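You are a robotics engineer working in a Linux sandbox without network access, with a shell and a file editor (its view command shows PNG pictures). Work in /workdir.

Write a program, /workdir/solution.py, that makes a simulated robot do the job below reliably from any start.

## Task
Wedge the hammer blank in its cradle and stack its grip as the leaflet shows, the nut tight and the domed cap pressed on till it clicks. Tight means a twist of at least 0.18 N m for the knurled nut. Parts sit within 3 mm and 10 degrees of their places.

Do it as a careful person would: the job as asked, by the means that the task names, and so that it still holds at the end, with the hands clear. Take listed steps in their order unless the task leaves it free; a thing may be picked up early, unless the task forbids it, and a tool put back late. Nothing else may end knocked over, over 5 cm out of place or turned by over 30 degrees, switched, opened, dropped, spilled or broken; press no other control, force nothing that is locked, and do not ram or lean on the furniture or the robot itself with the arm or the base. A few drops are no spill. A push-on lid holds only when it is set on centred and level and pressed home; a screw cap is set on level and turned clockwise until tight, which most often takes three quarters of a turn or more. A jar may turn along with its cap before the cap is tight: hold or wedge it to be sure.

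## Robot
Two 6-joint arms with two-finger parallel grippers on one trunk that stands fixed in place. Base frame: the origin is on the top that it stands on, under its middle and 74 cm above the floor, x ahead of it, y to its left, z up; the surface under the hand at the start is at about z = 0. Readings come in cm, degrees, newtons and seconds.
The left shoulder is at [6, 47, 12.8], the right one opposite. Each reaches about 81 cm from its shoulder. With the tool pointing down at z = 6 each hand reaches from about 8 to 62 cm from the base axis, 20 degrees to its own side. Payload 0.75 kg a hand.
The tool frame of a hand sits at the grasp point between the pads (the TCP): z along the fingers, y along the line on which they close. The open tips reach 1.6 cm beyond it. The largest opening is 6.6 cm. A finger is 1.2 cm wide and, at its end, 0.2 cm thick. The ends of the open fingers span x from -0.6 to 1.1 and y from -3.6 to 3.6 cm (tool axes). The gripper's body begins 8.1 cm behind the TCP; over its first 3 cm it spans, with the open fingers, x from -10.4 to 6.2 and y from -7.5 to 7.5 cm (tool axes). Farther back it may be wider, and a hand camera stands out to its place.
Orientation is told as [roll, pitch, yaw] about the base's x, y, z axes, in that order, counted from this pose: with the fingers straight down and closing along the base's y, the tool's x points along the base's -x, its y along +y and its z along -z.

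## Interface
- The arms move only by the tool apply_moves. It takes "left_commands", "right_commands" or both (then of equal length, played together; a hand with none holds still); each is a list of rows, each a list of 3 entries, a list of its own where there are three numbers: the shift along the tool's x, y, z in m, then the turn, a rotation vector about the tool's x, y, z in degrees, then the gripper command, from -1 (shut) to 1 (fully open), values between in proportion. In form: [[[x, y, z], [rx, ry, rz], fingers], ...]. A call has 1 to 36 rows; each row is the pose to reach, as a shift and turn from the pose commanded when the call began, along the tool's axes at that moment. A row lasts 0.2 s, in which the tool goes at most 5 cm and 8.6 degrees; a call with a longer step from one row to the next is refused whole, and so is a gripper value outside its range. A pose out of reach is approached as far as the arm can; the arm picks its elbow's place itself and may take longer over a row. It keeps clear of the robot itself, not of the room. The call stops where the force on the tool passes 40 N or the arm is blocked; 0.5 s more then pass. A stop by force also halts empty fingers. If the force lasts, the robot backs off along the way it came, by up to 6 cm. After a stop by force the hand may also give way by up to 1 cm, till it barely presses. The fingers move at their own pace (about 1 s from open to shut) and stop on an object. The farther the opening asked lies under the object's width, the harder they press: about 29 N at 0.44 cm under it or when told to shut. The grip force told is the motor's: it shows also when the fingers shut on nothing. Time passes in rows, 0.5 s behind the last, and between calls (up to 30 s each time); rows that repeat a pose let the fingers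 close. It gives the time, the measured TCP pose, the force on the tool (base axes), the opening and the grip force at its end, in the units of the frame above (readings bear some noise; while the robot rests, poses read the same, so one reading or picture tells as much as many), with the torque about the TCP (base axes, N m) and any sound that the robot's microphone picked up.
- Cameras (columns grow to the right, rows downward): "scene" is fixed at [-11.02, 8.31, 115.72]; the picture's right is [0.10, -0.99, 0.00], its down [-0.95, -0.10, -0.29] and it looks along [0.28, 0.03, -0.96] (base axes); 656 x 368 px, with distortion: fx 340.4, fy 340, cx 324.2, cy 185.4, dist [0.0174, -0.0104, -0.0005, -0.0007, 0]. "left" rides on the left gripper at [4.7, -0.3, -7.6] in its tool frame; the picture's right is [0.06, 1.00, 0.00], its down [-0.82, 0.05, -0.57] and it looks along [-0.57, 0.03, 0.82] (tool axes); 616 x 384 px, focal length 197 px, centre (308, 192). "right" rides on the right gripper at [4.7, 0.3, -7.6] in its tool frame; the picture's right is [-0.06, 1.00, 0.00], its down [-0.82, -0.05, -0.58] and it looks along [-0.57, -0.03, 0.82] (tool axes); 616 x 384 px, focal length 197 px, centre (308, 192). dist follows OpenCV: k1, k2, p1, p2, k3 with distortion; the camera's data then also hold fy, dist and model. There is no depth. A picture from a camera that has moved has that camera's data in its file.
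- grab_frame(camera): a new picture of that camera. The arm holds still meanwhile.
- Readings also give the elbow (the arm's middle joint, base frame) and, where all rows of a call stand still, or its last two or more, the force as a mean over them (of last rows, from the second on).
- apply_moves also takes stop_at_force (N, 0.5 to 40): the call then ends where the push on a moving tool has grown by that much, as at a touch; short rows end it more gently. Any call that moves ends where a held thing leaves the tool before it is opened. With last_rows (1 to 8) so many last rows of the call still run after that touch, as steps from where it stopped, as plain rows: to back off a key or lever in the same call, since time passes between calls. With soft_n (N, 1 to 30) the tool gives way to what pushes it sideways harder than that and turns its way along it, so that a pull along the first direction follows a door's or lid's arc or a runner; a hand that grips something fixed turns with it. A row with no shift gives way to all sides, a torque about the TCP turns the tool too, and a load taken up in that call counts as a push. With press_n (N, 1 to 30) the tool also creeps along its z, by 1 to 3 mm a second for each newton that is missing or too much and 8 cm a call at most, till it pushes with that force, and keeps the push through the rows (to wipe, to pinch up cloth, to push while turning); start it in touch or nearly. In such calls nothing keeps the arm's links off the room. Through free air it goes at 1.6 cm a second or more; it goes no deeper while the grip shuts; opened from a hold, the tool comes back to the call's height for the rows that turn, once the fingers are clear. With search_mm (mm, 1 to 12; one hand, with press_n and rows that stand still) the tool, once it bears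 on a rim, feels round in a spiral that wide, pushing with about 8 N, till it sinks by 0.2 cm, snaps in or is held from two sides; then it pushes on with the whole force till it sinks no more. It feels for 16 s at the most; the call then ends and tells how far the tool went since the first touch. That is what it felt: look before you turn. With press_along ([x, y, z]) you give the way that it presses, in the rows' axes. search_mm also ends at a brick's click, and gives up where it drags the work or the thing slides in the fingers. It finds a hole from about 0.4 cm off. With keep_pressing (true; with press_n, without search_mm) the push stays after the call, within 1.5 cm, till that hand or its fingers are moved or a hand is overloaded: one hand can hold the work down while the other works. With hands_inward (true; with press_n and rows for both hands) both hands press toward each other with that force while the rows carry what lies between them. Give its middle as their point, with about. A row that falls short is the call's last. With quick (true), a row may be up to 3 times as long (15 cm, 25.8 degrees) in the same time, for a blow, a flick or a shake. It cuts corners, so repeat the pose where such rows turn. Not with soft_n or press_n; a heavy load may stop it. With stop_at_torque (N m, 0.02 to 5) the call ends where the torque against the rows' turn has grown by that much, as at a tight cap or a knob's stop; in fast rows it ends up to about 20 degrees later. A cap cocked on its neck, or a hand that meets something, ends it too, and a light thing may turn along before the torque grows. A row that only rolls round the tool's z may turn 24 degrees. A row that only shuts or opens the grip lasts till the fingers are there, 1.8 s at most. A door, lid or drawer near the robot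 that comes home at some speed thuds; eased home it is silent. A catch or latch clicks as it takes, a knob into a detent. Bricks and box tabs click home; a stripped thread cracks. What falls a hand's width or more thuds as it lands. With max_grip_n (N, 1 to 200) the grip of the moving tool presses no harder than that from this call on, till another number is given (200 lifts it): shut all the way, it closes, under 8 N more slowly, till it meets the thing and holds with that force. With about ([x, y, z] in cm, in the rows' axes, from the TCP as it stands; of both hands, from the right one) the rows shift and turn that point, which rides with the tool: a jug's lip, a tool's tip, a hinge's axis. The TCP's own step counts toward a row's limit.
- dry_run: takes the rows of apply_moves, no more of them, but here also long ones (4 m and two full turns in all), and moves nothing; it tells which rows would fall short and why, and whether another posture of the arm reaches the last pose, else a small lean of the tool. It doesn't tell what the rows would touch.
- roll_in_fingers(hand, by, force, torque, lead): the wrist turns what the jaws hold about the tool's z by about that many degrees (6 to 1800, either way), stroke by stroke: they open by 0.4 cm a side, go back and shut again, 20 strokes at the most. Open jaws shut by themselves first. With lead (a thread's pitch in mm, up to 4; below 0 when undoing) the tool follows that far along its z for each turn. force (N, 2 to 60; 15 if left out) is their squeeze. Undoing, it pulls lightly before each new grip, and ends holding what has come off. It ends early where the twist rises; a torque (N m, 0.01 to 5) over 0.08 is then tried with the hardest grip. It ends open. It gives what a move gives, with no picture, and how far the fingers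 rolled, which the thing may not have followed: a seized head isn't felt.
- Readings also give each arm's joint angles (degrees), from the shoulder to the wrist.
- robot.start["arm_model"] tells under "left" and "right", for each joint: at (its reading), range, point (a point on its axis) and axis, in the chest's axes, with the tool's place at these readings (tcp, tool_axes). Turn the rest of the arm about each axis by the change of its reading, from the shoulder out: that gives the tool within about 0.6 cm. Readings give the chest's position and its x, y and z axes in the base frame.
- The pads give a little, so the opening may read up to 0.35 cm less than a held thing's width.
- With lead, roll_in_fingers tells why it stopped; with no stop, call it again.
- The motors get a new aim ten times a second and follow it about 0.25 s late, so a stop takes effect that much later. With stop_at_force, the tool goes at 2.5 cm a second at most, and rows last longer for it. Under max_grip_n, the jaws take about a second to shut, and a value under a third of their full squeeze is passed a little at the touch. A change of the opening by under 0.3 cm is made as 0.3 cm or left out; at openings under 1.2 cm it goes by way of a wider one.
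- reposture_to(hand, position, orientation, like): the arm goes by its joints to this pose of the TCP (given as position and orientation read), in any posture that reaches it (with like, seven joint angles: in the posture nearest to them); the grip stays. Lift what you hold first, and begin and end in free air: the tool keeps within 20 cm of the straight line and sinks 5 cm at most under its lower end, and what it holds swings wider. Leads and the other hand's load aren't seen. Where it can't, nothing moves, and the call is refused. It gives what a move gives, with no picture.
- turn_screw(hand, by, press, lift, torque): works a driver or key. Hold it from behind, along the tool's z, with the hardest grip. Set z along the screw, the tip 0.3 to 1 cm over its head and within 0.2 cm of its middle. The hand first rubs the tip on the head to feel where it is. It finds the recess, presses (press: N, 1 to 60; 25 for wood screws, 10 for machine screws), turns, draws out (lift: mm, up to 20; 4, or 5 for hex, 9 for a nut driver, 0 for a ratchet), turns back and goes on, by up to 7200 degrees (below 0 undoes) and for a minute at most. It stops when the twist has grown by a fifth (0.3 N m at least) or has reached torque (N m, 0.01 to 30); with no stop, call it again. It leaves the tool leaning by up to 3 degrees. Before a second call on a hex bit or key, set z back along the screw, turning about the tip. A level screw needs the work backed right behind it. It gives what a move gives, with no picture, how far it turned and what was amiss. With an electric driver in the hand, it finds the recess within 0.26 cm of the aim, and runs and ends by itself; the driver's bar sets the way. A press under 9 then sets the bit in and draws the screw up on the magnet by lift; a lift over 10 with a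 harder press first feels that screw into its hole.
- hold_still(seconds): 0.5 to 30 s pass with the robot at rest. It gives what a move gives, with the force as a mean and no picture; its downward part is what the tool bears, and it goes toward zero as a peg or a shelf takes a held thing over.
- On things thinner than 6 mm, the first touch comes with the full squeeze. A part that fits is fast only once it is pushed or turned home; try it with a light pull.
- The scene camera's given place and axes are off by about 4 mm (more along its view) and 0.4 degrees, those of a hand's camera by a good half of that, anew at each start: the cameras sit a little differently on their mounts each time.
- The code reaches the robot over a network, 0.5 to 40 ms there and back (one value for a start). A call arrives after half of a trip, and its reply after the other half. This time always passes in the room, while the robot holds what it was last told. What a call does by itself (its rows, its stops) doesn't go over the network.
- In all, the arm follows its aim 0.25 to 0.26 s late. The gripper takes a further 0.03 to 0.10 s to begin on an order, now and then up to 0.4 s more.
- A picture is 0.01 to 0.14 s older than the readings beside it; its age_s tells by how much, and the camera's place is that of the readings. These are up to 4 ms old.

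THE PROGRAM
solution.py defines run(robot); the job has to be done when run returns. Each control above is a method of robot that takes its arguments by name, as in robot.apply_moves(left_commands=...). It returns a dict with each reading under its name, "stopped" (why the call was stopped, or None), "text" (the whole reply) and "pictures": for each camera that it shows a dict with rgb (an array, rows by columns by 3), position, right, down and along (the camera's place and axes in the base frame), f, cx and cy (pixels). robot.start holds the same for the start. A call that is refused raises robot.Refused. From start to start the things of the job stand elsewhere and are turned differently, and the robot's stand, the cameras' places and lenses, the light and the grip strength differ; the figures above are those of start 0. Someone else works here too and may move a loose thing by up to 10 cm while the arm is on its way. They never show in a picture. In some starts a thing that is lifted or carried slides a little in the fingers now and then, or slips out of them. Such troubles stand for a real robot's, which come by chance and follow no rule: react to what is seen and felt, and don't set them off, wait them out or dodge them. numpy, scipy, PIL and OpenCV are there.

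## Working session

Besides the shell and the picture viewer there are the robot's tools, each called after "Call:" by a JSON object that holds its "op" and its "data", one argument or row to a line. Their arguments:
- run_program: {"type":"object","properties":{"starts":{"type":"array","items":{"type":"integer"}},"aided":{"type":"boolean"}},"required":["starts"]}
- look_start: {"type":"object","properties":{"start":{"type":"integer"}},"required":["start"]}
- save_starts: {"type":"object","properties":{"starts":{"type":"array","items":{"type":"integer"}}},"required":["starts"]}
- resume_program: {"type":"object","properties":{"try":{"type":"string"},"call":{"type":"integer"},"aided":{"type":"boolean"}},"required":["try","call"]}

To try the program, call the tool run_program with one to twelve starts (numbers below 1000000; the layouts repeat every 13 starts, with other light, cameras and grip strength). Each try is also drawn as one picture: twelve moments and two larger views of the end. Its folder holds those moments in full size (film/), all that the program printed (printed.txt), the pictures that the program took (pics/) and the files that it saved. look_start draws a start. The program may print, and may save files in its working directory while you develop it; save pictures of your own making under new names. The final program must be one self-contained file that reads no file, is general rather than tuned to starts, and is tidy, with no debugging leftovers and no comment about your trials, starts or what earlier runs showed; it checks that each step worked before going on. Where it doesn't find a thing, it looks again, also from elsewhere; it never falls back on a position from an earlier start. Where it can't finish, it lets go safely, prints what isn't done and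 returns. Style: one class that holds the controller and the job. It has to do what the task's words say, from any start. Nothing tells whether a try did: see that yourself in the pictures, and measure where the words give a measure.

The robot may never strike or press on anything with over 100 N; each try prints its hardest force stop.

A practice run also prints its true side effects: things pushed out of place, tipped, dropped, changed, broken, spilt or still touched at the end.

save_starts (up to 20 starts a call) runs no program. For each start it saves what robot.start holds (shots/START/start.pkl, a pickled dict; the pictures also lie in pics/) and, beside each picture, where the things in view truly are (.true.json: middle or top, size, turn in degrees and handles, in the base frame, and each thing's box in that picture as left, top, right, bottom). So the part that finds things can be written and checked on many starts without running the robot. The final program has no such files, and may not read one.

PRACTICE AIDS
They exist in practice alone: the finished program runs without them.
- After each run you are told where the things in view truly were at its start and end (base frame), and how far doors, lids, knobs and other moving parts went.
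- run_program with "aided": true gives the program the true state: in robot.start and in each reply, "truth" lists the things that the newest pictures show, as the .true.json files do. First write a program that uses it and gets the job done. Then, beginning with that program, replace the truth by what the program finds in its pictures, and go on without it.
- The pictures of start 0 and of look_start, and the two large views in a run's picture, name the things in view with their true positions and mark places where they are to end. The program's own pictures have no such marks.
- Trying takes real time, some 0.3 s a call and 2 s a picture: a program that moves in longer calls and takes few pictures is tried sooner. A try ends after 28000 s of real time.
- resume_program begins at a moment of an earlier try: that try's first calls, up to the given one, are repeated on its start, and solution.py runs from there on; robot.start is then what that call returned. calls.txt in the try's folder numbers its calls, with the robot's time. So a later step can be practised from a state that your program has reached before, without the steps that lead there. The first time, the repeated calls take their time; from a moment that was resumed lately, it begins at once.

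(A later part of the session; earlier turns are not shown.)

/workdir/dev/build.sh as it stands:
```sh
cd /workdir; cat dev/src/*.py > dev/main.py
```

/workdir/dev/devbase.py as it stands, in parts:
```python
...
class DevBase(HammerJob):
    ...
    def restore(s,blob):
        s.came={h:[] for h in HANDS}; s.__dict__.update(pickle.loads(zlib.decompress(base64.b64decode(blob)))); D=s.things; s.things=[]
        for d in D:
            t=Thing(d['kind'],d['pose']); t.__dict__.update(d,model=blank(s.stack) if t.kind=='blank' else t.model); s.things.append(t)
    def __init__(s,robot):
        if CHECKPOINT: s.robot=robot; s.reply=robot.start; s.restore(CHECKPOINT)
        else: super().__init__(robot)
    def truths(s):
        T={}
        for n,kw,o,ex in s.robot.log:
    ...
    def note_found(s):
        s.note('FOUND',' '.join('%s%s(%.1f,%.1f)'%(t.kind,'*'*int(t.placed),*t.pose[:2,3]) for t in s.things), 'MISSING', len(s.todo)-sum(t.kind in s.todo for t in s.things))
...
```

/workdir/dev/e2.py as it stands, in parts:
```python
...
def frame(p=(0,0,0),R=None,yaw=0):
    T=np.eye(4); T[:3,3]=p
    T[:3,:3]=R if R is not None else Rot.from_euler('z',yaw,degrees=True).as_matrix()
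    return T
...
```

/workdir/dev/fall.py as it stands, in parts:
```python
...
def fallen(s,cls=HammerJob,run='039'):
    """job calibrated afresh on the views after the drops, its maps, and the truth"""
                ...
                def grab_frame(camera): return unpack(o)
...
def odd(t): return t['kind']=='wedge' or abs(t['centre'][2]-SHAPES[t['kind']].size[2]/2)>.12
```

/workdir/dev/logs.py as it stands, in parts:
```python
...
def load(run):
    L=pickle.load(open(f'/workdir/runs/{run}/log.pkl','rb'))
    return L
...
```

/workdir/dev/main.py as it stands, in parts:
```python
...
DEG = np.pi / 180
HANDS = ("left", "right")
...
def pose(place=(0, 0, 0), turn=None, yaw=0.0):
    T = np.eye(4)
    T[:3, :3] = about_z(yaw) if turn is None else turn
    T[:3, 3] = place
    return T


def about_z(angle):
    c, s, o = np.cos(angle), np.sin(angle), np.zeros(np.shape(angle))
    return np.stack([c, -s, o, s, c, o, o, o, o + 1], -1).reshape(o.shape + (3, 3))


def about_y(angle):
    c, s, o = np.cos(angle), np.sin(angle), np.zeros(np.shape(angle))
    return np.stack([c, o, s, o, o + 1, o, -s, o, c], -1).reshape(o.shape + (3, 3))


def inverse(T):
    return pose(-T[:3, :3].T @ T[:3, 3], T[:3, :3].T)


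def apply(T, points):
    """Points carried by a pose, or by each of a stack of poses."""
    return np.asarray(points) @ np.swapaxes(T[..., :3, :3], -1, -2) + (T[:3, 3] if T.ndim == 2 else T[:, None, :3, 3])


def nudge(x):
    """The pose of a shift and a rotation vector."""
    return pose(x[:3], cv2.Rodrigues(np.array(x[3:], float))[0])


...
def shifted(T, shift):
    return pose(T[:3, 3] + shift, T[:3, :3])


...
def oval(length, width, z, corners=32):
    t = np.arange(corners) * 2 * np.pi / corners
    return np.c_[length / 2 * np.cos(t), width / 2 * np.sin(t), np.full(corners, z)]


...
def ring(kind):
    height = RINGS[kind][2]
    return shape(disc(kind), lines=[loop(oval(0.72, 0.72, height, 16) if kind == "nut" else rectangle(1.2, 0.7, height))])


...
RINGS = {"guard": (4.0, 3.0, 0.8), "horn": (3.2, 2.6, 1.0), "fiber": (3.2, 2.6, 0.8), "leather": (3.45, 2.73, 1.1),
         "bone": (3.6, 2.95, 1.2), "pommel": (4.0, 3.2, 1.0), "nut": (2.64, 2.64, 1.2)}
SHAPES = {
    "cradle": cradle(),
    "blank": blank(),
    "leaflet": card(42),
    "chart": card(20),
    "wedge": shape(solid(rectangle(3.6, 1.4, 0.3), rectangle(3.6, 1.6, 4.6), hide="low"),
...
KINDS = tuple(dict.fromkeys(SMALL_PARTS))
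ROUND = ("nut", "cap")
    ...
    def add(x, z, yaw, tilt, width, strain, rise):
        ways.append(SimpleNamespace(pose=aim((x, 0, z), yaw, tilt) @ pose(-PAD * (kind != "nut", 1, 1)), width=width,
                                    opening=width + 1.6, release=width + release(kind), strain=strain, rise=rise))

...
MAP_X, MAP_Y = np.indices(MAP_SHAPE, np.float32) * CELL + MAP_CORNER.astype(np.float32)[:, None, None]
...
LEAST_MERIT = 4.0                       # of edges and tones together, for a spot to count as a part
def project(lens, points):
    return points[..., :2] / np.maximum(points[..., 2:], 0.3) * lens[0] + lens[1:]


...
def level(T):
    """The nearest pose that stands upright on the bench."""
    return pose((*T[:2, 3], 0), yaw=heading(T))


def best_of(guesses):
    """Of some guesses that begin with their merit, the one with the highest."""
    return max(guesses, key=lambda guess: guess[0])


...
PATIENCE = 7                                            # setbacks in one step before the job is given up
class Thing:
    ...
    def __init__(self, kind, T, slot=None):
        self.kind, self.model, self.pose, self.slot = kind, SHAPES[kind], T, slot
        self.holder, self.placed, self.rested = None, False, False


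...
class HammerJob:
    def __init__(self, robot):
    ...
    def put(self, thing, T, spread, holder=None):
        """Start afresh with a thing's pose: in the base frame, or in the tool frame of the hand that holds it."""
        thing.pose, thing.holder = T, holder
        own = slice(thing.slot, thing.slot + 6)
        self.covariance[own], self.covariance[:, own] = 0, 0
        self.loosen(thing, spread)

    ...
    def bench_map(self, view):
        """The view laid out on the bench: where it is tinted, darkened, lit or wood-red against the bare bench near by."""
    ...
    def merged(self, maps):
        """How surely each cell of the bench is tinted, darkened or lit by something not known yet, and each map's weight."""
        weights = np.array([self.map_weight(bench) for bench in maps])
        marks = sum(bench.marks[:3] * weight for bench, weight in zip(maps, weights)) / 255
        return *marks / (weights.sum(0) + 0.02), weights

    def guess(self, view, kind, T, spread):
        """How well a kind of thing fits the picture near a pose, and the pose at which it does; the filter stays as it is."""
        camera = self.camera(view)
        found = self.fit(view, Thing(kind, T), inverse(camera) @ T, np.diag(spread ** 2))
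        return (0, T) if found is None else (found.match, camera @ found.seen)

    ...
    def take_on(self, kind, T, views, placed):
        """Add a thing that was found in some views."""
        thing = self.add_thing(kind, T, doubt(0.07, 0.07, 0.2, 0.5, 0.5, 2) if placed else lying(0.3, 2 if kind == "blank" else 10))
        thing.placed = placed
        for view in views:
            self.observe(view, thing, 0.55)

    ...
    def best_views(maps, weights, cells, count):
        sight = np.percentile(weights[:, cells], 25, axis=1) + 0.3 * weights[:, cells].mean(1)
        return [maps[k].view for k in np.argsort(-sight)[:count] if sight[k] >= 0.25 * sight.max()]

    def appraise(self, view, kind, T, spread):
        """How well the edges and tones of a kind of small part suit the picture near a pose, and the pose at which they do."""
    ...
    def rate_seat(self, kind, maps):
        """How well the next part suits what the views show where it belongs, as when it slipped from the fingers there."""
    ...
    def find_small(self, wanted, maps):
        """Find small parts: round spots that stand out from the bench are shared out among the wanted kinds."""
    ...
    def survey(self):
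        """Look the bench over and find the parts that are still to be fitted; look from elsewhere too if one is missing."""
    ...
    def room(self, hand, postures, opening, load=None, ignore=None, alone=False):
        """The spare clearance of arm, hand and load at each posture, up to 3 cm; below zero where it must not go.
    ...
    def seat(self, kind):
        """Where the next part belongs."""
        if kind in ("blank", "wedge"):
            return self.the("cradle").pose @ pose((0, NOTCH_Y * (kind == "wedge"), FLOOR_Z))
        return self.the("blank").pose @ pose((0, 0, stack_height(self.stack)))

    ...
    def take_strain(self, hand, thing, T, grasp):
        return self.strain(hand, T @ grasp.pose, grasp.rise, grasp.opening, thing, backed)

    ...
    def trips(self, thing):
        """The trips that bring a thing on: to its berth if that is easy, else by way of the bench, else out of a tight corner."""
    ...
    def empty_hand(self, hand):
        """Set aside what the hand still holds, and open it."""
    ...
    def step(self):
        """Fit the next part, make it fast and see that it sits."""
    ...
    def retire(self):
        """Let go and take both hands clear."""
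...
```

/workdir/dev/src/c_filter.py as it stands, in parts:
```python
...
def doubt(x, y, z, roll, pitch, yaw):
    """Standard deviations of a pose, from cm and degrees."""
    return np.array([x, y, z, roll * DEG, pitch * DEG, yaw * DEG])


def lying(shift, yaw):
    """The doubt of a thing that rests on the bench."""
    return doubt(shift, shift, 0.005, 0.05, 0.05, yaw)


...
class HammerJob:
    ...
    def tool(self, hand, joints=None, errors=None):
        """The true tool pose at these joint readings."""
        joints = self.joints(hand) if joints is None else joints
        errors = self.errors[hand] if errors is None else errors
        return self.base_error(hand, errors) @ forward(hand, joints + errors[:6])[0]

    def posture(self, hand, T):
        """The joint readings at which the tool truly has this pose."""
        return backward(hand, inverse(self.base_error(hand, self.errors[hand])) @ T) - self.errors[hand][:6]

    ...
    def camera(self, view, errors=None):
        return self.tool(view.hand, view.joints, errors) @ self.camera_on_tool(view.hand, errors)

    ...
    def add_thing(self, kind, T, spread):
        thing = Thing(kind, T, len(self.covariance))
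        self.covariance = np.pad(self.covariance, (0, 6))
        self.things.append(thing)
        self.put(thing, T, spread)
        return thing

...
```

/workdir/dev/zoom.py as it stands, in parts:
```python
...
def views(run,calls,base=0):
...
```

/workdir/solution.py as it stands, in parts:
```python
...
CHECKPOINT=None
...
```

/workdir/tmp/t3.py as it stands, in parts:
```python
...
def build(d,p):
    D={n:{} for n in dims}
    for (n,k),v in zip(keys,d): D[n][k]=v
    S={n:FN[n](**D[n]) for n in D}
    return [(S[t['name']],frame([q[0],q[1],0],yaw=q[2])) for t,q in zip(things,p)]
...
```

View /workdir/tmp/a.png

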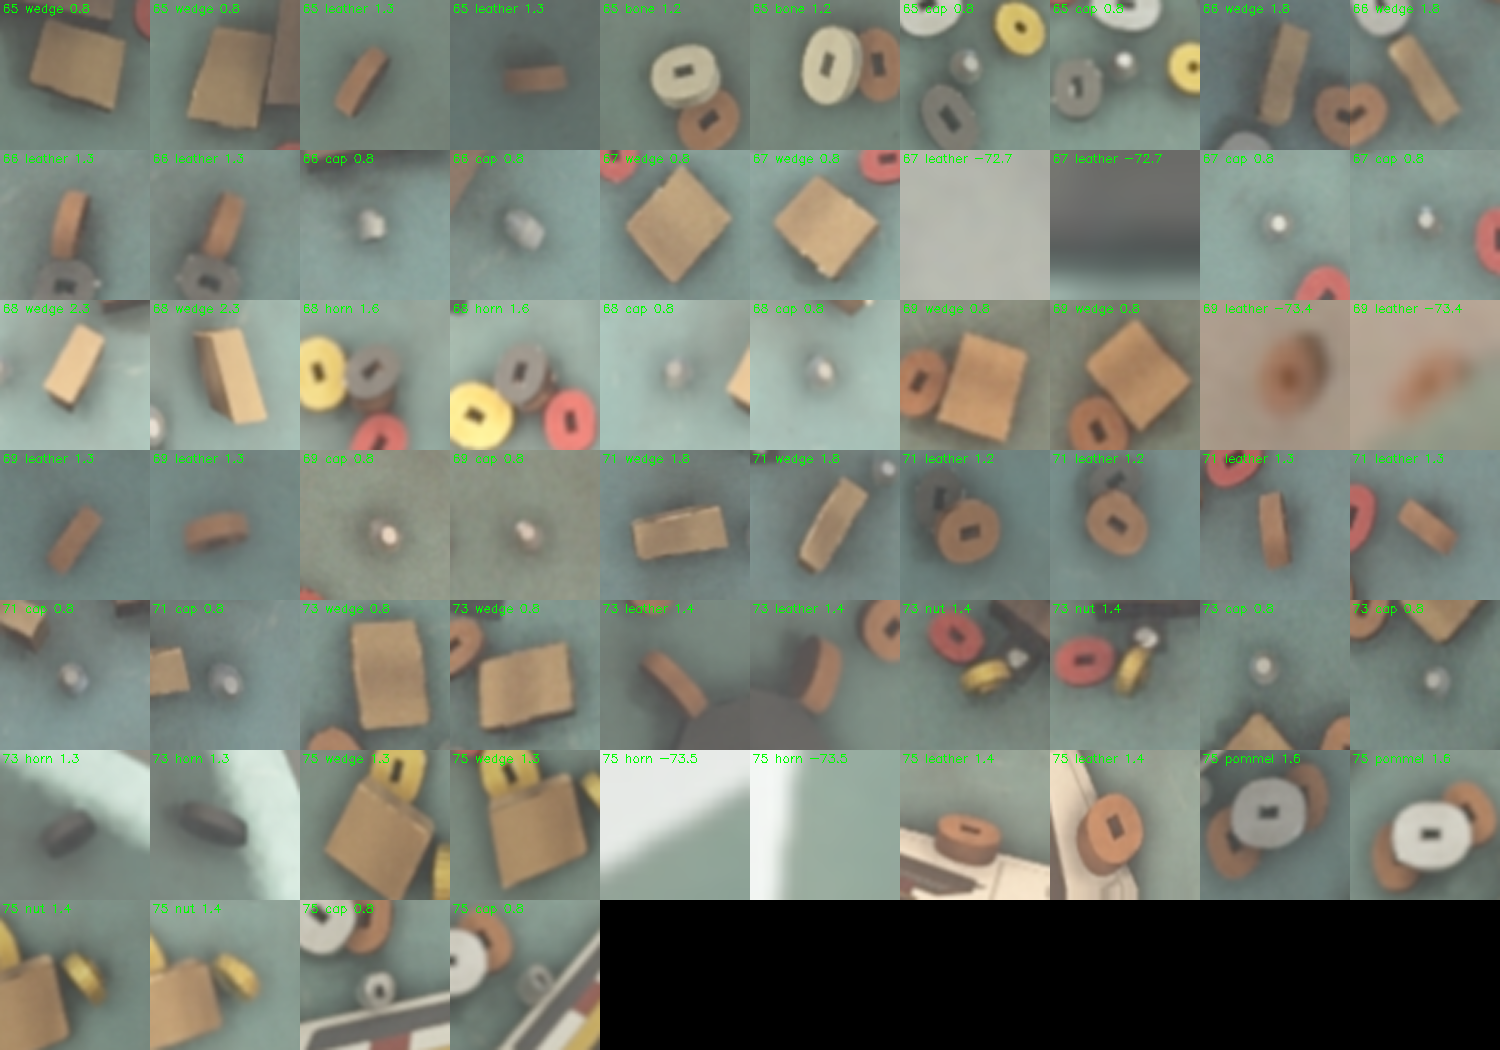

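```bash
cd /workdir; cat > tmp/ed2.py <<'E'
import sys; sys.path.insert(0,'/workdir/dev'); from ed import sub
sub('a_','''    return [T @ pose(yaw=yaw * DEG) for yaw in range(0, 360, 15 if kind in ROUND else 180)]

''','''    poses = [T @ pose(yaw=yaw * DEG) for yaw in range(0, 360, 15 if kind in ROUND else 180)]
    if kind in RINGS and abs(T[2, 2]) < 0.7:
        poses += [same @ pose((0, 0, RINGS[kind][2]), about_y(np.pi)) for same in poses]
    return poses


def falls(kind):
    """The poses in which a part may come to rest at the origin after a fall: on a side, or propped on another part."""
    sides = {"wedge": ((88.7, 0), (0, 90)), "blank": ((92, 0),)}.get(kind, ((90, 0),))
    centre = (0, 0, 1.3) if kind == "blank" else SHAPES[kind].middle
    poses = [nudge(np.r_[0, 0, 0, side, 0] * DEG) for side in sides]
    poses = [shifted(T, -np.r_[apply(T, centre)[:2], apply(T, SHAPES[kind].corners)[:, 2].min()]) for T in poses]
    return poses + [pose((0, 0, 0.8))] * (kind in RINGS)


def upright(T):
    """Whether a pose stands on the bench the right way up."""
    return T[2, 2] > 0.999 and abs(T[2, 3]) < 0.1

''')
sub('a_','''            add(0, 13.8, 0, tilt, 0.58, abs(tilt) / 40, 6.5)
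''','''            add(0, 13.8, 0, tilt, 0.58, abs(tilt) / 40, 6.5)
        for tilt in (-60, -55, -50) * loose:
            add(0, 4.1, 90, tilt, 1.8, 1.5, 4)
''')
sub('a_','''@cache
def hooks(kind):
    """Ways to set a corner of the shut fingertips on the middle of a thing, as tool poses in its frame."""
    ways = []
''','''def hooks(ring):
    """Ways to set a corner of the shut fingertips on top of a ring's middle, as tool poses in its frame."""
    ways, (_, width, height) = [], ring.model.size
    top = apply(ring.pose, ring.model.middle) + (0, 0, min(width, height / max(abs(ring.pose[2, 2]), 0.1)) / 2)
''')
sub('a_','pose=shifted(T, (0, 0, SHAPES[kind].size[2]) - lowest),','pose=inverse(ring.pose) @ shifted(T, top - lowest),')
sub('f_','hooks(thing.kind)','hooks(thing)')
sub('f_','''            gain = 0.4 * min(room[-1], 6) - 0.06''','''            gain = 0.4 * min(room[-1], 6) + 3 * abs(shift @ thing.pose[:3, 2]) - 0.06''')
sub('f_','''        return self.strain(hand, T @ grasp.pose, grasp.rise, grasp.opening, thing, backed)
''','''        tool = T @ grasp.pose
        if tool[2, 2] > -0.4:
            return np.inf
        return self.strain(hand, tool, grasp.rise, grasp.opening, thing, backed) + grasp.opening * abs(tool[2, 1])
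''')
sub('f_','''            if (start @ way.grasp.pose)[2, 2] < -0.3:
                strain = self.take_strain(way.hand, thing, start, way.grasp)
                turn = np.linalg.norm(np.subtract(*(self.posture(way.hand, T @ way.grasp.pose) for T in (start, way.berth))))
                trips.append(SimpleNamespace(hand=way.hand, grasp=way.grasp, start=start, end=way.berth, goal="berth",
                                             strain=way.strain + strain + 0.1 * turn))
''','''            strain = self.take_strain(way.hand, thing, start, way.grasp)
            turn = np.linalg.norm(np.subtract(*(self.posture(way.hand, T @ way.grasp.pose) for T in (start, way.berth))))
            trips.append(SimpleNamespace(hand=way.hand, grasp=way.grasp, start=start, end=way.berth, goal="berth",
                                         strain=way.strain + strain + 0.1 * turn))
''')
sub('c_','''SLIDE = doubt(''','''def askew(shift, turn):
    """The doubt of a fallen thing."""
    return doubt(shift, shift, shift, turn, turn, turn)


SLIDE = doubt(''')
sub('g_','self.put(thing, trip.start, lying(0.3, 5))','self.put(thing, trip.start, lying(0.3, 5) if upright(trip.start) else askew(0.25, 4))')
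sub('g_','''        merits, _ = self.rate([view], thing.pose[:3, 3] * (1, 1, 0))''','''        merits, _ = self.rate([view], apply(thing.pose, thing.model.middle) * (1, 1, 0))''')
sub('d_','''        thing = self.add_thing(kind, T, doubt(0.07, 0.07, 0.2, 0.5, 0.5, 2) if placed else lying(0.3, 2 if kind == "blank" else 10))
''','''        spread = lying(0.3, 2 if kind == "blank" else 10) if upright(T) else askew(0.2, 4)
        thing = self.add_thing(kind, T, doubt(0.07, 0.07, 0.2, 0.5, 0.5, 2) if placed else spread)
''')
sub('d_','''        seen = inverse(self.camera(view)) @ T
        outline = project(view.lens, apply(seen, SHAPES[kind].corners))
''','''        to_camera = inverse(self.camera(view))
        seen, foot = to_camera @ T, apply(T, SHAPES[kind].middle) * (1, 1, 0)
        outline = project(view.lens, apply(seen, SHAPES[kind].corners))
''')
sub('d_','''oval(0.65 * length, 0.65 * width, 0.9 * height, 16))),
            1.35 * outline - 0.35 * outline.mean(0), project(view.lens, apply(seen, oval(length + 3, width + 3, 0, 24)))))
''','''oval(0.65 * length, 0.65 * width, (0.5 + 0.4 * T[2, 2]) * height, 16))),
            1.35 * outline - 0.35 * outline.mean(0), project(view.lens, apply(to_camera, foot + oval(length + 3, length + 3, 0, 24)))))
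''')
sub('d_','''    def rate(self, views, place):
        """For each kind of small part, how well it suits what the views show at a place on the bench, and its pose there."""
        merits, poses = [], []
        for kind in KINDS:
            turns = np.arange(0, 180, 30) * DEG
            if kind in ROUND:
                starts, spread = [pose(place + about_z(2 * turn) @ (0.5, 0, 0)) for turn in turns], 0.2
            else:
                starts, spread = [pose(place, yaw=turn) for turn in turns], 0.35
            poses.append(level(best_of(self.appraise(views[0], kind, T, doubt(spread, spread, 0.08, 0.5, 0.5, 10)) for T in starts)[1]))
            merits.append(np.mean([best_of(self.appraise(view, kind, poses[-1], doubt(wide, wide, 0.08, 0.5, 0.5, 6))
                                           for wide in (0.07, 0.2))[0] for view in views]))
        return np.array(merits), poses
''','''    def rate_upright(self, views, place, kind):
        """How well a kind of small part that stands upright suits what the views show at a place, and its pose there."""
        turns = np.arange(0, 180, 30) * DEG
        if kind in ROUND:
            starts, spread = [pose(place + about_z(2 * turn) @ (0.5, 0, 0)) for turn in turns], 0.2
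        else:
            starts, spread = [pose(place, yaw=turn) for turn in turns], 0.35
        T = level(best_of(self.appraise(views[0], kind, T, doubt(spread, spread, 0.08, 0.5, 0.5, 10)) for T in starts)[1])
        return np.mean([best_of(self.appraise(view, kind, T, doubt(wide, wide, 0.08, 0.5, 0.5, 6))
                                for wide in (0.07, 0.2))[0] for view in views]), T

    def rate_fallen(self, views, place, kind, fall):
        """The same for a part that has fallen; the views in turn refine the best poses that the first one gives."""
        def refined(T):
            for view in [*views[1:], views[0]]:
                T = best_of(self.appraise(view, kind, T, askew(wide, 20 * wide)) for wide in (0.1, 0.25))[1]
            return np.mean([self.appraise(view, kind, T, askew(0.1, 1.5))[0] for view in views]) - 0.7, T

        spread = askew(0.35, 12 if fall[2, 2] > 0.9 else 6)
        guesses = [self.appraise(views[0], kind, pose(place, yaw=yaw * DEG) @ fall, spread) for yaw in range(0, 360, 15)]
        return best_of(refined(T) for _, T in sorted(guesses, key=lambda guess: -guess[0])[:4])

    def rate(self, views, place):
        """For each kind of small part, its merit and its pose at a place on the bench. The one in hand may have fallen."""
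        rated = [self.rate_upright(views, place, kind) for kind in KINDS]
        if self.todo[0] in KINDS and self.troubled:
            kind, k = self.todo[0], KINDS.index(self.todo[0])
            rated[k] = best_of([rated[k], *(self.rate_fallen(views, place, kind, fall) for fall in falls(kind))])
        return np.array([merit for merit, _ in rated]), [T for _, T in rated]
''')
sub('d_','''    def find_small(self, wanted, maps):
        """Find small parts: round spots that stand out from the bench are shared out among the wanted kinds."""
''','''    def find_small(self, maps):
        """Find small parts: round spots that stand out from the bench are shared out among the missing kinds."""
        wanted = [kind for kind in self.missing() if kind != "blank"]
        if not wanted:
            return
''')
sub('d_','''        ratings = [] if "blank" in self.todo else [self.rate_seat(wanted[0], maps)]
''','''        seated = wanted[0] == self.todo[0]
        ratings = [self.rate_seat(wanted[0], maps)] if seated else []
''')
sub('d_','''                T = poses[KINDS.index(wanted[row])]
                self.take_on(wanted[row], T, views, T[2, 3] > 0)
''','''                self.take_on(wanted[row], poses[KINDS.index(wanted[row])], views, seated and column == 0)
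''')
sub('d_','''        self.find_small([kind for kind in self.todo if kind != "blank"], maps)
        self.note_found()
        return sum(thing.kind in self.todo for thing in self.things) == len(self.todo)
''','''        for _ in range(2):
            self.find_small(maps)
        self.note_found()
        return not self.missing()

    def missing(self):
        """The parts that are still to be fitted and have not been found."""
        return list((Counter(self.todo) - Counter(thing.kind for thing in self.things)).elements())
''')
sub('a_','from functools import cache','from collections import Counter\nfrom functools import cache')
sub('c_','self.tried, self.close_views, self.clicked = [], [], False','self.tried, self.close_views, self.clicked, self.setbacks = [], [], False, 0')
sub('d_','self.troubled','self.setbacks')
sub('h_','''        setbacks, surveyed = 0, False
        while self.todo and setbacks < PATIENCE:''','''        surveyed = False
        while self.todo and self.setbacks < PATIENCE:''')
sub('h_','                setbacks, surveyed = 0, True','                self.setbacks, surveyed = 0, True')
sub('h_','setbacks, surveyed = setbacks + 1, False','self.setbacks, surveyed = self.setbacks + 1, False')
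E
python tmp/ed2.py; sh dev/build.sh
sed -i "s/s.came={h:\[\] for h in HANDS}; s.__dict__/s.came={h:[] for h in HANDS}; s.setbacks=0; s.__dict__/" dev/devbase.py
cat > tmp/t87.py <<'E'
import sys;sys.path.insert(0,'/workdir/dev')
from fall import *
class J(HammerJob):
    def note(s,*w): s.log.append(w)
for s in map(int,sys.argv[1:]):
    J.log=[]; j,V,T=fallen(s,J); j.setbacks=1; B=[j.bench_map(v) for v in V]; T=[t for t in T if t['centre'][2]>0]
    for t in T:
        if not(odd(t) or t['kind']=='cap'): continue
        kind=t['kind']; c=np.array(t['centre']); _,_,_,W=j.merged(B)
        around=np.hypot(MAP_X-c[0],MAP_Y-c[1])<2.9; views=j.best_views(B,W,around,3); place=c*(1,1,0)+(.3,-.2,0); t0=time.time()
        R=[j.rate_upright(views,place,kind)]+[j.rate_fallen(views,place,kind,f) for f in falls(kind)]; dt=time.time()-t0
        m,P=best_of(R); oth=[j.rate_upright(views,place,k)[0] for k in KINDS]
        print(s,kind,c,'%.1fs'%dt,np.array([r[0] for r in R]),'mid err',apply(P,SHAPES[kind].middle)-c,'z',P[:3,2],'best upright %.1f %s'%(max(oth),KINDS[np.argmax(oth)]),flush=True)
E
(python tmp/t87.py 65 66 67 68 > tmp/o1.txt 2>&1 & python tmp/t87.py 69 71 73 75 > tmp/o2.txt 2>&1; wait); cat tmp/o1.txt tmp/o2.txt
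```

```text
65 wedge [24.8 12.8  0.8] 0.9s [1.91 6.54 4.94] mid err [-0.6   0.06 -0.18] z [-0.08 -1.   -0.03] best upright 2.6 wedge
65 leather [19.  30.4  1.3] 0.7s [3.02 7.66 4.09] mid err [-0.63  0.14 -0.01] z [-0.3   0.95  0.01] best upright 2.5 leather
65 bone [10.1 22.3  1.2] 0.7s [6.08 2.89 7.39] mid err [-0.64  0.05  0.43] z [ 0.22 -0.38  0.9 ] best upright 6.1 bone
65 cap [21.4 -6.   0.8] 0.5s [8.63 4.97] mid err [-0.55  0.12  0.  ] z [0. 0. 1.] best upright 8.6 cap
66 wedge [ 19.6 -28.6   1.8] 0.7s [5.68 2.26 7.06] mid err [-0.22 -0.19 -0.06] z [ 0.34 -0.94 -0.  ] best upright 5.6 wedge
66 leather [  8.2 -13.8   1.3] 0.7s [1.93 4.74 2.42] mid err [-0.43 -0.16 -0.32] z [ 0.83  0.53 -0.18] best upright 1.9 leather
66 cap [26.3 -5.5  0.8] 0.4s [5.17 4.95] mid err [-0.32 -0.32  0.  ] z [0. 0. 1.] best upright 5.1 cap
67 wedge [ 22.6 -16.4   0.8] 0.7s [4.37 6.88 2.58] mid err [ 0.1   0.17 -0.09] z [0.78 0.62 0.1 ] best upright 4.4 wedge
67 cap [ 15.6 -11.4   0.8] 0.4s [8.48 4.36] mid err [0.14 0.08 0.  ] z [0. 0. 1.] best upright 8.5 cap
68 wedge [ 26.  -10.6   2.3] 0.8s [8.12 3.45 5.17] mid err [-0.12  0.14  0.  ] z [0. 0. 1.] best upright 8.1 wedge
68 horn [ 9.4 -9.   1.6] 0.8s [4.34 2.86 4.93] mid err [-0.36  0.11 -0.25] z [ 0.21 -0.17  0.96] best upright 4.3 horn
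68 cap [ 24.5 -15.1   0.8] 0.5s [7.55 4.59] mid err [-0.11  0.1   0.  ] z [0. 0. 1.] best upright 7.5 cap
69 wedge [  3.8 -19.4   0.8] 0.7s [4.22 8.62 6.42] mid err [ 0.7   0.11 -0.34] z [ 0.63 -0.77 -0.08] best upright 4.0 wedge
69 leather [29.4 13.   1.3] 0.7s [2.97 6.69 3.52] mid err [ 0.62  0.08 -0.  ] z [-0.47 -0.88  0.  ] best upright 2.0 leather
69 cap [ 22.4 -11.5   0.8] 0.4s [7.64 3.75] mid err [0.71 0.02 0.  ] z [0. 0. 1.] best upright 7.8 cap
71 wedge [ 21.5 -14.4   1.8] 1.0s [5.15 2.77 7.18] mid err [ 0.21 -0.13 -0.  ] z [0.65 0.76 0.04] best upright 6.9 wedge
71 leather [16.1 12.8  1.2] 0.8s [7.29 2.9  6.57] mid err [ 0.43  0.04 -0.65] z [0. 0. 1.] best upright 7.3 leather
71 leather [ 12.8 -17.7   1.3] 0.8s [3.34 6.93 2.6 ] mid err [ 0.07 -0.22 -0.16] z [ 0.56  0.82 -0.12] best upright 3.3 leather
71 cap [ 25.5 -11.4   0.8] 0.4s [9.01 5.05] mid err [ 0.22 -0.21  0.  ] z [0. 0. 1.] best upright 9.0 cap
73 wedge [ 21.  -18.    0.8] 0.7s [3.48 6.58 4.33] mid err [ 0.8   0.05 -0.33] z [-0.    1.   -0.07] best upright 3.3 wedge
73 leather [ 1.1 35.2  1.4] 0.7s [0.06 4.67 2.39] mid err [ 0.24  0.22 -0.28] z [-0.94  0.27  0.23] best upright 1.5 wedge
73 nut [12.6 -6.9  1.4] 0.8s [1.9  3.66 1.44] mid err [0.44 0.2  0.14] z [-0.89  0.4   0.23] best upright 1.9 nut
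73 cap [ 23.9 -21.9   0.8] 0.4s [8.63 3.75] mid err [0.71 0.11 0.  ] z [0. 0. 1.] best upright 8.6 cap
73 horn [-5.3 10.4  1.3] 0.7s [3.58 6.07 2.76] mid err [ 0.54 -0.09 -0.25] z [-0.36 -0.93 -0.  ] best upright 3.5 horn
75 wedge [ 13.8 -20.8   1.3] 0.7s [2.62 6.46 4.87] mid err [0.66 0.05 0.66] z [-0.97 -0.22  0.12] best upright 2.8 wedge
75 leather [29.3  7.8  1.4] 0.7s [3.55 2.83 1.83] mid err [ 1.41  0.41 -0.85] z [0. 0. 1.] best upright 3.3 guard
75 pommel [ 25.3 -19.6   1.6] 0.7s [2.89 0.76 4.25] mid err [ 0.52 -0.26  0.86] z [-0.02 -0.03  1.  ] best upright 2.9 pommel
75 nut [ 17.7 -19.6   1.4] 0.7s [1.26 3.75 0.33] mid err [ 0.61 -0.21 -0.42] z [-0.77 -0.62 -0.16] best upright 2.1 wedge
75 cap [ 29.4 -17.3   0.8] 0.3s [4.78 5.56] mid err [ 0.77  0.07 -0.22] z [-0.99  0.15  0.04] best upright 4.8 cap
```

```bash
cd /workdir; cat > tmp/ed3.py <<'E'
import sys; sys.path.insert(0,'/workdir/dev'); from ed import sub
sub('d_','''        table = np.array([[merits[KINDS.index(kind)] for merits, _, _ in ratings] + [LEAST_MERIT] * len(wanted) for kind in wanted])
''','''        least = LEAST_MERIT - 0.5 * np.clip(self.setbacks - 1, 0, 3) * (np.array(wanted) == self.todo[0])
        table = [[merits[KINDS.index(kind)] for merits, _, _ in ratings] + [bar] * len(wanted) for kind, bar in zip(wanted, least)]
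''')
sub('g_','''        """Whether a close view bears out what kind of small part a thing is."""''','''        """Whether a close view bears out what kind of small part a thing is, and which way up it lies."""''')
sub('g_','''        merits, _ = self.rate([view], apply(thing.pose, thing.model.middle) * (1, 1, 0))
        self.things.append(thing)
        own = merits[KINDS.index(thing.kind)]
        self.note("recognise", thing.kind, own, merits)
        return own > max(merits[KINDS.index(kind)] for kind in self.todo if kind != "blank") - 1.5
''','''        merits, _ = self.rate([view], apply(thing.pose, thing.model.middle) * (1, 1, 0))
        own = self.appraise(view, thing.kind, thing.pose, askew(0.07, 1))[0]
        self.things.append(thing)
        self.note("recognise", thing.kind, own, merits)
        return own > max(merits[KINDS.index(kind)] for kind in self.todo if kind != "blank") - 1.5
''')
E
python tmp/ed3.py; sh dev/build.sh
cat > tmp/t88.py <<'E'
import sys;sys.path.insert(0,'/workdir/dev')
from fall import *
class J(HammerJob):
    def note(s,*w): s.log.append(w)
for s in map(int,sys.argv[1:]):
    J.log=[]; j,V,T=fallen(s,J); j.setbacks=1; B=[j.bench_map(v) for v in V]; T=[t for t in T if t['centre'][2]>0]; t0=time.time()
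    j.find_small(B); n1=len(j.missing()); j.find_small(B); print(s,'%.0fs'%(time.time()-t0),n1,j.missing())
    F=[t for t in j.things if t.kind in KINDS]
    for t in T:
        m=[f for f in F if f.kind==t['kind'] and np.linalg.norm(apply(f.pose,f.model.middle)[:2]-t['centre'][:2])<1.5]
        if m: F.remove(m[0])
        elif not odd(t) or t['kind']=='wedge': print('   missed',t['kind'],t['centre'],[(w[1][:2],round(float(w[2]),2),w[4][KINDS.index(t['kind'])].round(1)) for w in j.log if w[0]=='spot' and np.linalg.norm(w[1][:2]-t['centre'][:2])<3])
    for f in F: print('   false',f.kind,f.pose[:3,3],f.placed)
E
(python tmp/t88.py 65 66 67 68 > tmp/o1.txt 2>&1 & python tmp/t88.py 69 71 73 75 > tmp/o2.txt 2>&1; wait); cat tmp/o1.txt tmp/o2.txt | sed 's/np.float64//g'
```

```text
65 39s 4 ['leather']
66 39s 1 ['leather']
67 38s 1 ['leather']
68 36s 1 ['leather']
   missed leather [9.5, -9.1, 0.6] [(array([ 9.15, -9.  ]), 0.08, (3.2)), (array([  9.6 , -11.85]), 0.15, (0.3)), (array([11.4, -8.7]), 0.13, (0.5))]
69 40s 2 ['leather', 'leather']
71 39s 2 ['leather']
73 40s 3 ['horn', 'leather', 'nut']
75 41s 6 ['leather', 'nut']
   false horn [ 5.65 -0.87  0.  ] False
```

```bash
cd /workdir; python - <<'E'
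import sys; sys.path.insert(0,'/workdir/dev'); from ed import sub
sub('h_','key=lambda thing: (thing.placed, -np.linalg.norm(thing.pose[:3, 3] - self.seat(kind)[:3, 3])))','key=lambda thing: (thing.placed, not upright(thing.pose), -np.linalg.norm((thing.pose - self.seat(kind))[:3, 3])))')
E
cat > dev/mkm.sh <<'E'
# usage: sh dev/mkm.sh experiment.py cp1.pkl cp2.pkl ...   (checkpoint chosen by the robot's time)
cd /workdir; sh dev/build.sh; e=$1; shift
( cat dev/main.py; python -c "
import sys,zlib,base64,re,os
D={}
for p in sys.argv[1:]:
    n=int(p.split('_')[-1][:-4]); t=[float(l.split()[1]) for l in open(os.path.dirname(p)+'/notes.txt',errors='ignore') if 0] or float(next(l for l in open(os.path.dirname(p)+'/notes.txt') if l.startswith(str(n)+' ') and 'CHECKPOINT' in l).split()[1][:-1])
    import pickle; d=pickle.load(open(p,'rb')); D[int(re.search(r'start(\d+)',p)[1])]=(t,d['command']['left'][:3,3].tolist()+d['command']['right'][:3,3].tolist(),base64.b64encode(zlib.compress(open(p,'rb').read())).decode())
print('\nCHECKPOINT=None\nMANY=%r'%D)" "$@"; cat dev/devbase.py $e dev/harness.py ) > solution.py
python -c "import solution" && echo built
E
python - <<'E'
p='/workdir/dev/devbase.py'; s=open(p).read()
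s=s.replace("""    def __init__(s,robot):
        if CHECKPOINT:""","""    def __init__(s,robot):
        global CHECKPOINT
        if 'MANY' in globals():
            r=robot.start; s.number=min(MANY,key=lambda k:abs(MANY[k][0]-r['time'])*.2+np.linalg.norm(np.r_[r['left_position'],r['right_position']]-MANY[k][1])); CHECKPOINT=MANY[s.number][2]; print('start',s.number)
        if CHECKPOINT:""")
open(p,'w').write(s)
E
cat > dev/e24.py <<'E'
ORDER={65:['wedge','leather','bone'],66:['wedge','leather','cap'],67:['wedge'],68:['horn'],69:['wedge','leather'],71:['wedge','leather','leather'],73:['wedge','leather','nut','horn'],75:['wedge','leather','pommel','nut','cap']}
class Enough(Exception): pass
class Dev(DevBase):
    def find_parts(s,maps):
        super().find_parts(maps); s.note('POSES',[(t.kind,t.pose[:3,3].round(1).tolist(),t.pose[:3,2].round(2).tolist()) for t in s.things if t.kind in s.todo and not upright(t.pose)])
        return any(t.kind==s.todo[0] and not upright(t.pose) for t in s.things) or s.todo[0] not in s.missing()
    def plan_trip(s,thing):
        if thing.kind!='wedge' and thing.rested: raise Enough
        t=super().plan_trip(thing); z=(t.start@t.grasp.pose)[:3,2]; s.note('grasp',t.grasp.width if t.goal!='room' else 'hook',z,t.start[:3,3],t.start[:3,2])
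        if thing.kind!='wedge' and t.goal=='berth' and upright(t.start): raise Enough
        return t
    def main(s):
        for kind in ORDER[s.number]:
            s.todo.remove(kind); s.todo.insert(0,kind); s.setbacks=1; s.tried=[]; s.note('=====',kind)
            while s.setbacks<5:
                try:
                    for h in HANDS: s.empty_hand(h)
                    s.survey(); s.step(); break
                except Setback as e: s.note('SETBACK',e); s.setbacks+=1
                except Enough: s.note('ENOUGH'); break
        s.retire(); s.robot.grab_frame(camera='scene')
E
sh dev/mkm.sh dev/e24.py runs/039_start*/cp_dropped_*; ls runs/039_start*/cp_dropped_*
```

```text
built
runs/039_start65/cp_dropped_261.pkl
runs/039_start66/cp_dropped_264.pkl
runs/039_start67/cp_dropped_252.pkl
runs/039_start68/cp_dropped_244.pkl
runs/039_start69/cp_dropped_245.pkl
runs/039_start71/cp_dropped_256.pkl
runs/039_start73/cp_dropped_247.pkl
runs/039_start75/cp_dropped_258.pkl
```

Call:
{"op": "resume_program", "data": {
  "try": "039_start66",
  "call": 264,
  "aided": true
}}

```text
start 66: the program ran to its end; ended at 1282 s after 329 calls; force stops 0; side effects: none; picture: runs/040_start66/film.png
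truly, at the start (base frame, cm): forged hammer blank middle [34.4, 19.9, 9.4], turned -107.0 degrees; oak wedge middle [19.0, -22.1, 2.3], turned -70.0 degrees; brass guard middle [2.0, -26.2, 0.4], turned -84.0 degrees; horn spacer middle [12.4, 10.2, 0.5], turned -86.0 degrees; fiber spacer middle [27.5, -25.6, 0.4], turned -128.0 degrees; leather washer middle [28.9, 24.5, 0.6], turned -84.0 degrees; leather washer middle [7.4, -21.9, 0.6], turned -70.0 degrees; bone ring middle [1.0, 26.6, 0.6], turned -62.0 degrees; leather washer middle [24.5, -35.7, 0.6], turned -76.0 degrees; fiber spacer middle [16.4, 32.6, 0.4], turned -93.0 degrees; horn spacer middle [7.0, -27.9, 0.5], turned -77.0 degrees; steel pommel middle [22.5, 28.7, 0.5], turned -65.0 degrees; knurled nut middle [13.2, -21.8, 0.6], turned -116.0 degrees; domed cap middle [29.3, -21.0, 0.8], turned -110.0 degrees; leaflet middle [49.4, 7.7, 13.3], turned -89.0 degrees; grip chart middle [43.3, -29.2, 13.3], turned -81.0 degrees
truly, at the end (base frame, cm): forged hammer blank middle [17.9, -2.1, 10.2], turned -90.0 degrees; oak wedge middle [20.1, -2.0, 3.1], turned -89.0 degrees; brass guard middle [2.3, -23.6, 0.4], turned -89.0 degrees; horn spacer middle [11.9, 3.0, 0.5], turned -93.0 degrees; fiber spacer middle [9.1, -5.8, 0.4], turned -62.0 degrees; leather washer middle [15.6, -29.5, 0.6], turned 24.0 degrees; leather washer middle [12.9, 12.0, 0.6], turned 59.0 degrees; bone ring middle [0.4, 25.4, 0.6], turned -76.0 degrees; leather washer middle [25.6, -23.9, 0.6], turned -18.0 degrees; leather washer middle [10.0, 5.4, 0.6], turned -101.0 degrees; fiber spacer middle [17.0, 19.2, 0.4], turned 4.0 degrees; horn spacer middle [10.1, -16.1, 0.5], turned -143.0 degrees; steel pommel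 middle [18.2, -23.7, 0.5], turned -84.0 degrees; knurled nut middle [15.7, -11.1, 0.6], turned -102.0 degrees; domed cap middle [26.3, -5.5, 0.8], turned -90.0 degrees; grip chart middle [43.3, -29.2, 13.3], turned -81.0 degrees
start 66
calls 329 real 865 cpu 199
```

Call:
{"op": "resume_program", "data": {
  "try": "039_start69",
  "call": 245,
  "aided": true
}}

```text
start 69: the program ran to its end; ended at 1106 s after 209 calls; force stops 0; side effects: grip leather on the floor; picture: runs/041_start69/film.png
truly, at the start (base frame, cm): forged hammer blank middle [27.2, 24.1, 9.4], turned -89.0 degrees; oak wedge middle [28.5, -13.6, 2.3], turned -110.0 degrees; brass guard middle [7.3, -32.8, 0.4], turned -115.0 degrees; horn spacer middle [11.7, 9.7, 0.5], turned -113.0 degrees; fiber spacer middle [20.7, -22.4, 0.4], turned -110.0 degrees; leather washer middle [26.8, 40.1, 0.6], turned -124.0 degrees; leather washer middle [5.9, -19.9, 0.6], turned -70.0 degrees; bone ring middle [7.1, 29.0, 0.6], turned -79.0 degrees; leather washer middle [13.8, -33.1, 0.6], turned -60.0 degrees; leather washer middle [5.2, 8.9, 0.6], turned -134.0 degrees; fiber spacer middle [11.8, 29.6, 0.4], turned -92.0 degrees; horn spacer middle [17.8, -15.5, 0.5], turned -94.0 degrees; steel pommel middle [17.6, 28.2, 0.5], turned -94.0 degrees; knurled nut middle [3.1, -14.6, 0.6], turned -92.0 degrees; domed cap middle [19.9, -27.2, 0.8], turned -65.0 degrees; mug middle [49.0, -44.5, 4.8], turned -99.0 degrees
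truly, at the end (base frame, cm): forged hammer blank middle [18.0, 3.0, 10.2], turned -90.0 degrees; oak wedge middle [3.8, -19.4, 0.8], turned -141.0 degrees; brass guard middle [11.8, -18.2, 0.4], turned -39.0 degrees; horn spacer middle [7.9, 10.6, 0.5], turned -159.0 degrees; fiber spacer middle [21.3, -17.5, 0.4], turned -109.0 degrees; leather washer middle [29.9, 30.2, 0.6], turned -120.0 degrees; leather washer middle [1.7, -22.1, 0.6], turned -61.0 degrees; bone ring middle [12.2, 13.4, 0.6], turned -5.0 degrees; leather washer middle [28.9, 12.3, 0.6], turned -17.0 degrees; fiber spacer middle [11.4, 17.4, 0.4], turned -102.0 degrees; horn spacer middle [16.8, -33.7, 0.5], turned -30.0 degrees; steel pommel middle [19.4, 20.1, 0.5], turned -151.0 degrees; knurled nut middle [3.9, -12.5, 0.6], turned -90.0 degrees; domed cap middle [22.4, -11.5, 0.8], turned -44.0 degrees; leaflet middle [45.1, 19.3, 13.3], turned -90.0 degrees; mug middle [49.0, -44.5, 4.8], turned -99.0 degrees
start 69
calls 209 real 892 cpu 263
```

```bash
cd /workdir; cat > tmp/m.sh <<'E'
grep -v -e '  fit' -e ' spot ' -e FOUND -e large -e ' seat ' -e settle -e CHECKPOINT -e ' ready' -e ' down ' -e ' deep ' -e lowered -e rubbed runs/$1/notes.txt | cut -c1-${W:-190}
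E
sh tmp/m.sh 040_start66; echo; sh tmp/m.sh 041_start69; grep jaws runs/040_start66/notes.txt | head -4
```

```text
264 497s ===== wedge
293 554s POSES [('wedge', [18.6, -26.6, 1.8], [0.35, -0.94, 0.0])]
295 586s grasp 1.56 [-0.16  0.47 -0.87] [ 18.62 -26.62   1.78] [ 0.35 -0.94  0.  ]
295 586s trip wedge right berth 2.87
297 591s recognise wedge 6.04 [ 5.51  0.53 -3.32 -2.09  0.79 -2.29 -2.29  0.17 -3.94]
301 596s width wedge 1.48 1.56
304 601s STOP stopped in row 7 (right hand): the held thing left the tool; the commanded pose is now the measured one
304 601s SETBACK the right arm was stopped in row 7 (right hand): the held thing left the tool; the commanded pose is now the measured one
334 661s POSES [('wedge', [22.2, -43.8, 1.0], [0.25, 0.95, -0.18])]
336 692s grasp 3.60 [-0.09 -0.64 -0.76] [ 22.24 -43.76   1.03] [ 0.25  0.95 -0.18]
336 692s trip wedge right bench 6.17
338 697s recognise wedge 6.89 [ 7.19 -0.29 -4.24 -3.58  0.31 -2.81 -2.95 -0.86 -0.49]
344 706s width wedge 3.50 3.60
356 724s grasp 3.60 [-0.67 -0.37 -0.64] [  3.82 -30.31   0.  ] [0. 0. 1.]
356 724s trip wedge right berth 1.10
358 726s SLID wedge 0.54 0.76 [-0.04  0.   -0.09] [-4.39  0.46  1.6 ]
358 726s recognise wedge 3.67 [ 1.86 -1.11 -1.9  -2.21 -0.79 -2.51 -2.34 -1.86 -2.55]
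365 736s width wedge 3.50 3.60
388 776s confirm wedge True [ 0.01 -0.02 -0.06] [([20.1, -2.0, 3.1], -89.0, [3.6, 1.6, 4.6])]
388 776s ===== leather
417 837s POSES [('leather', [8.4, -13.7, 1.2], [-0.83, -0.53, 0.16])]
422 866s grasp hook [ 0.48  0.13 -0.87] [  8.39 -13.67   1.19] [-0.83 -0.53  0.16]
422 866s trip leather right room -4.02
424 870s recognise leather 5.14 [-0.07 -0.02 -1.23 -0.35  4.38 -1.38 -1.51 -0.76 -1.68]
429 882s SETBACK the leather had to be drawn clear first
458 943s POSES [('leather', [6.7, -14.3, -0.1], [0.21, -0.12, 0.97])]
460 967s grasp 2.93 [-0.04 -0.   -1.  ] [  6.72 -14.34  -0.09] [ 0.21 -0.12  0.97]
460 967s trip leather right bench 0.67
462 971s recognise leather 6.69 [-0.21  2.19 -1.19 -0.91  6.65  0.56 -1.06  1.2  -4.91]
469 981s width leather 2.88 2.93
477 997s ENOUGH
477 997s ===== cap
506 1058s POSES [('cap', [27.2, -5.6, 0.7], [-0.98, 0.03, -0.22])]
506 1058s SETBACK no grasp brings the cap to its place
534 1126s POSES [('cap', [27.1, -5.7, 0.7], [-0.98, 0.1, -0.17])]
534 1126s SETBACK no grasp brings the cap to its place
562 1195s POSES [('cap', [27.2, -5.6, 0.6], [-0.97, 0.03, -0.23])]
562 1195s SETBACK no grasp brings the cap to its place
590 1264s POSES [('cap', [27.2, -5.6, 0.5], [-0.98, 0.05, -0.2])]
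590 1264s SETBACK no grasp brings the cap to its place

245 482s ===== wedge
274 541s POSES [('wedge', [3.0, -17.5, 0.6], [0.63, -0.78, -0.09])]
274 541s SETBACK no grasp brings the wedge to its place
302 624s POSES [('wedge', [2.9, -17.5, 0.6], [0.62, -0.78, -0.08])]
302 624s SETBACK no grasp brings the wedge to its place
330 708s POSES [('wedge', [2.9, -17.5, 0.6], [0.62, -0.78, -0.1])]
330 708s SETBACK no grasp brings the wedge to its place
358 792s POSES [('wedge', [2.9, -17.5, 0.5], [0.62, -0.78, -0.09])]
358 792s SETBACK no grasp brings the wedge to its place
358 792s ===== leather
386 876s POSES [('leather', [29.8, 12.5, 1.2], [0.47, 0.88, 0.0])]
388 908s grasp hook [ 0.07 -0.25 -0.97] [29.76 12.54  1.23] [0.47 0.88 0.  ]
388 908s trip leather left room -4.10
390 912s recognise leather 7.57 [ 2.03 -0.05 -1.05 -0.25  6.89 -0.63 -1.03 -1.12  1.39]
396 925s SETBACK the leather had to be drawn clear first
425 986s POSES []
449 1073s POSES []
451 1104s grasp 2.73 [ 0.17 -0.05 -0.98] [29.52 12.24 -0.  ] [ 0. -0.  1.]
451 1104s ENOUGH
281 526s   fit jaws 0.96 282 3 [-0.01  0.01  0.05] [ 0.    0.02 -0.04]
292 550s   fit jaws 0.97 270 2 [-0.02 -0.02 -0.03] [-0.01  0.01  0.13]
322 633s   fit jaws 0.96 282 1 [-0.01  0.01  0.03] [-0.01  0.   -0.  ]
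333 657s   fit jaws 0.97 270 1 [-0.01 -0.01 -0.  ] [ 0.01 -0.02  0.01]
```

```bash
cd /workdir; BASE=264 python dev/pics.py 040_start66 4 2 200,420,110,290 297 299 303 338 340 346 348 358 360 367 369 388; awk '$1>=297 && $1<=304 || $1>=338 && $1<=367' runs/040_start66/notes.txt | grep wedge | cut -c1-130
```

```text
297 591s   fit wedge 0.73 74 0 [ 0.09 -0.08  0.04] [-0.26  0.34 -1.32]
297 591s recognise wedge 6.04 [ 5.51  0.53 -3.32 -2.09  0.79 -2.29 -2.29  0.17 -3.94]
299 594s   fit wedge 0.70 89 0 [ 0.01  0.02 -0.01] [0.15 0.02 0.15]
301 596s width wedge 1.48 1.56
303 599s   fit wedge 0.86 61 1 [-0.02  0.03  0.08] [ 0.77 -2.65 -0.75]
338 697s   fit wedge 0.80 111 2 [-0.08  0.07  0.03] [2.74 0.18 5.15]
338 697s recognise wedge 6.89 [ 7.19 -0.29 -4.24 -3.58  0.31 -2.81 -2.95 -0.86 -0.49]
340 700s   fit wedge 0.74 132 7 [ 0.02  0.06 -0.01] [-1.09  0.07  0.12]
344 706s width wedge 3.50 3.60
346 708s   fit wedge 0.83 96 3 [-0.05 -0.   -0.04] [-3.14  0.29  0.12]
348 716s   fit wedge 0.80 95 0 [ 0.    0.04 -0.01] [-0.01 -0.07 -0.3 ]
356 724s trip wedge right berth 1.10
358 726s SLID wedge 0.54 0.76 [-0.04  0.   -0.09] [-4.39  0.46  1.6 ]
358 726s   fit wedge 0.76 105 1 [-0.    0.01 -0.01] [-0.32  0.01  0.01]
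358 726s recognise wedge 3.67 [ 1.86 -1.11 -1.9  -2.21 -0.79 -2.51 -2.34 -1.86 -2.55]
362 732s   fit wedge 0.72 132 2 [-0.01  0.1  -0.04] [-0.14 -0.06  0.47]
365 736s width wedge 3.50 3.60
367 738s   fit wedge 0.75 122 0 [ 0.04 -0.03  0.01] [-0.37 -0.46 -1.63]Traceback (most recent call last):
  File "/workdir/dev/pics.py", line 13, in <module>
    i=c-base; n,kw,o,ex=L[i]; h=kw['camera']; rd=next(L[k][2] for k in range(i,-1,-1) if 'left_position' in L[k][2])
                                ~~^^^^^^^^^^
KeyError: 'camera'
```

```bash
cd /workdir; BASE=264 python dev/pics.py 040_start66 4 2 200,420,120,300 297-303 338-362 388
```

```text
(no output)
```

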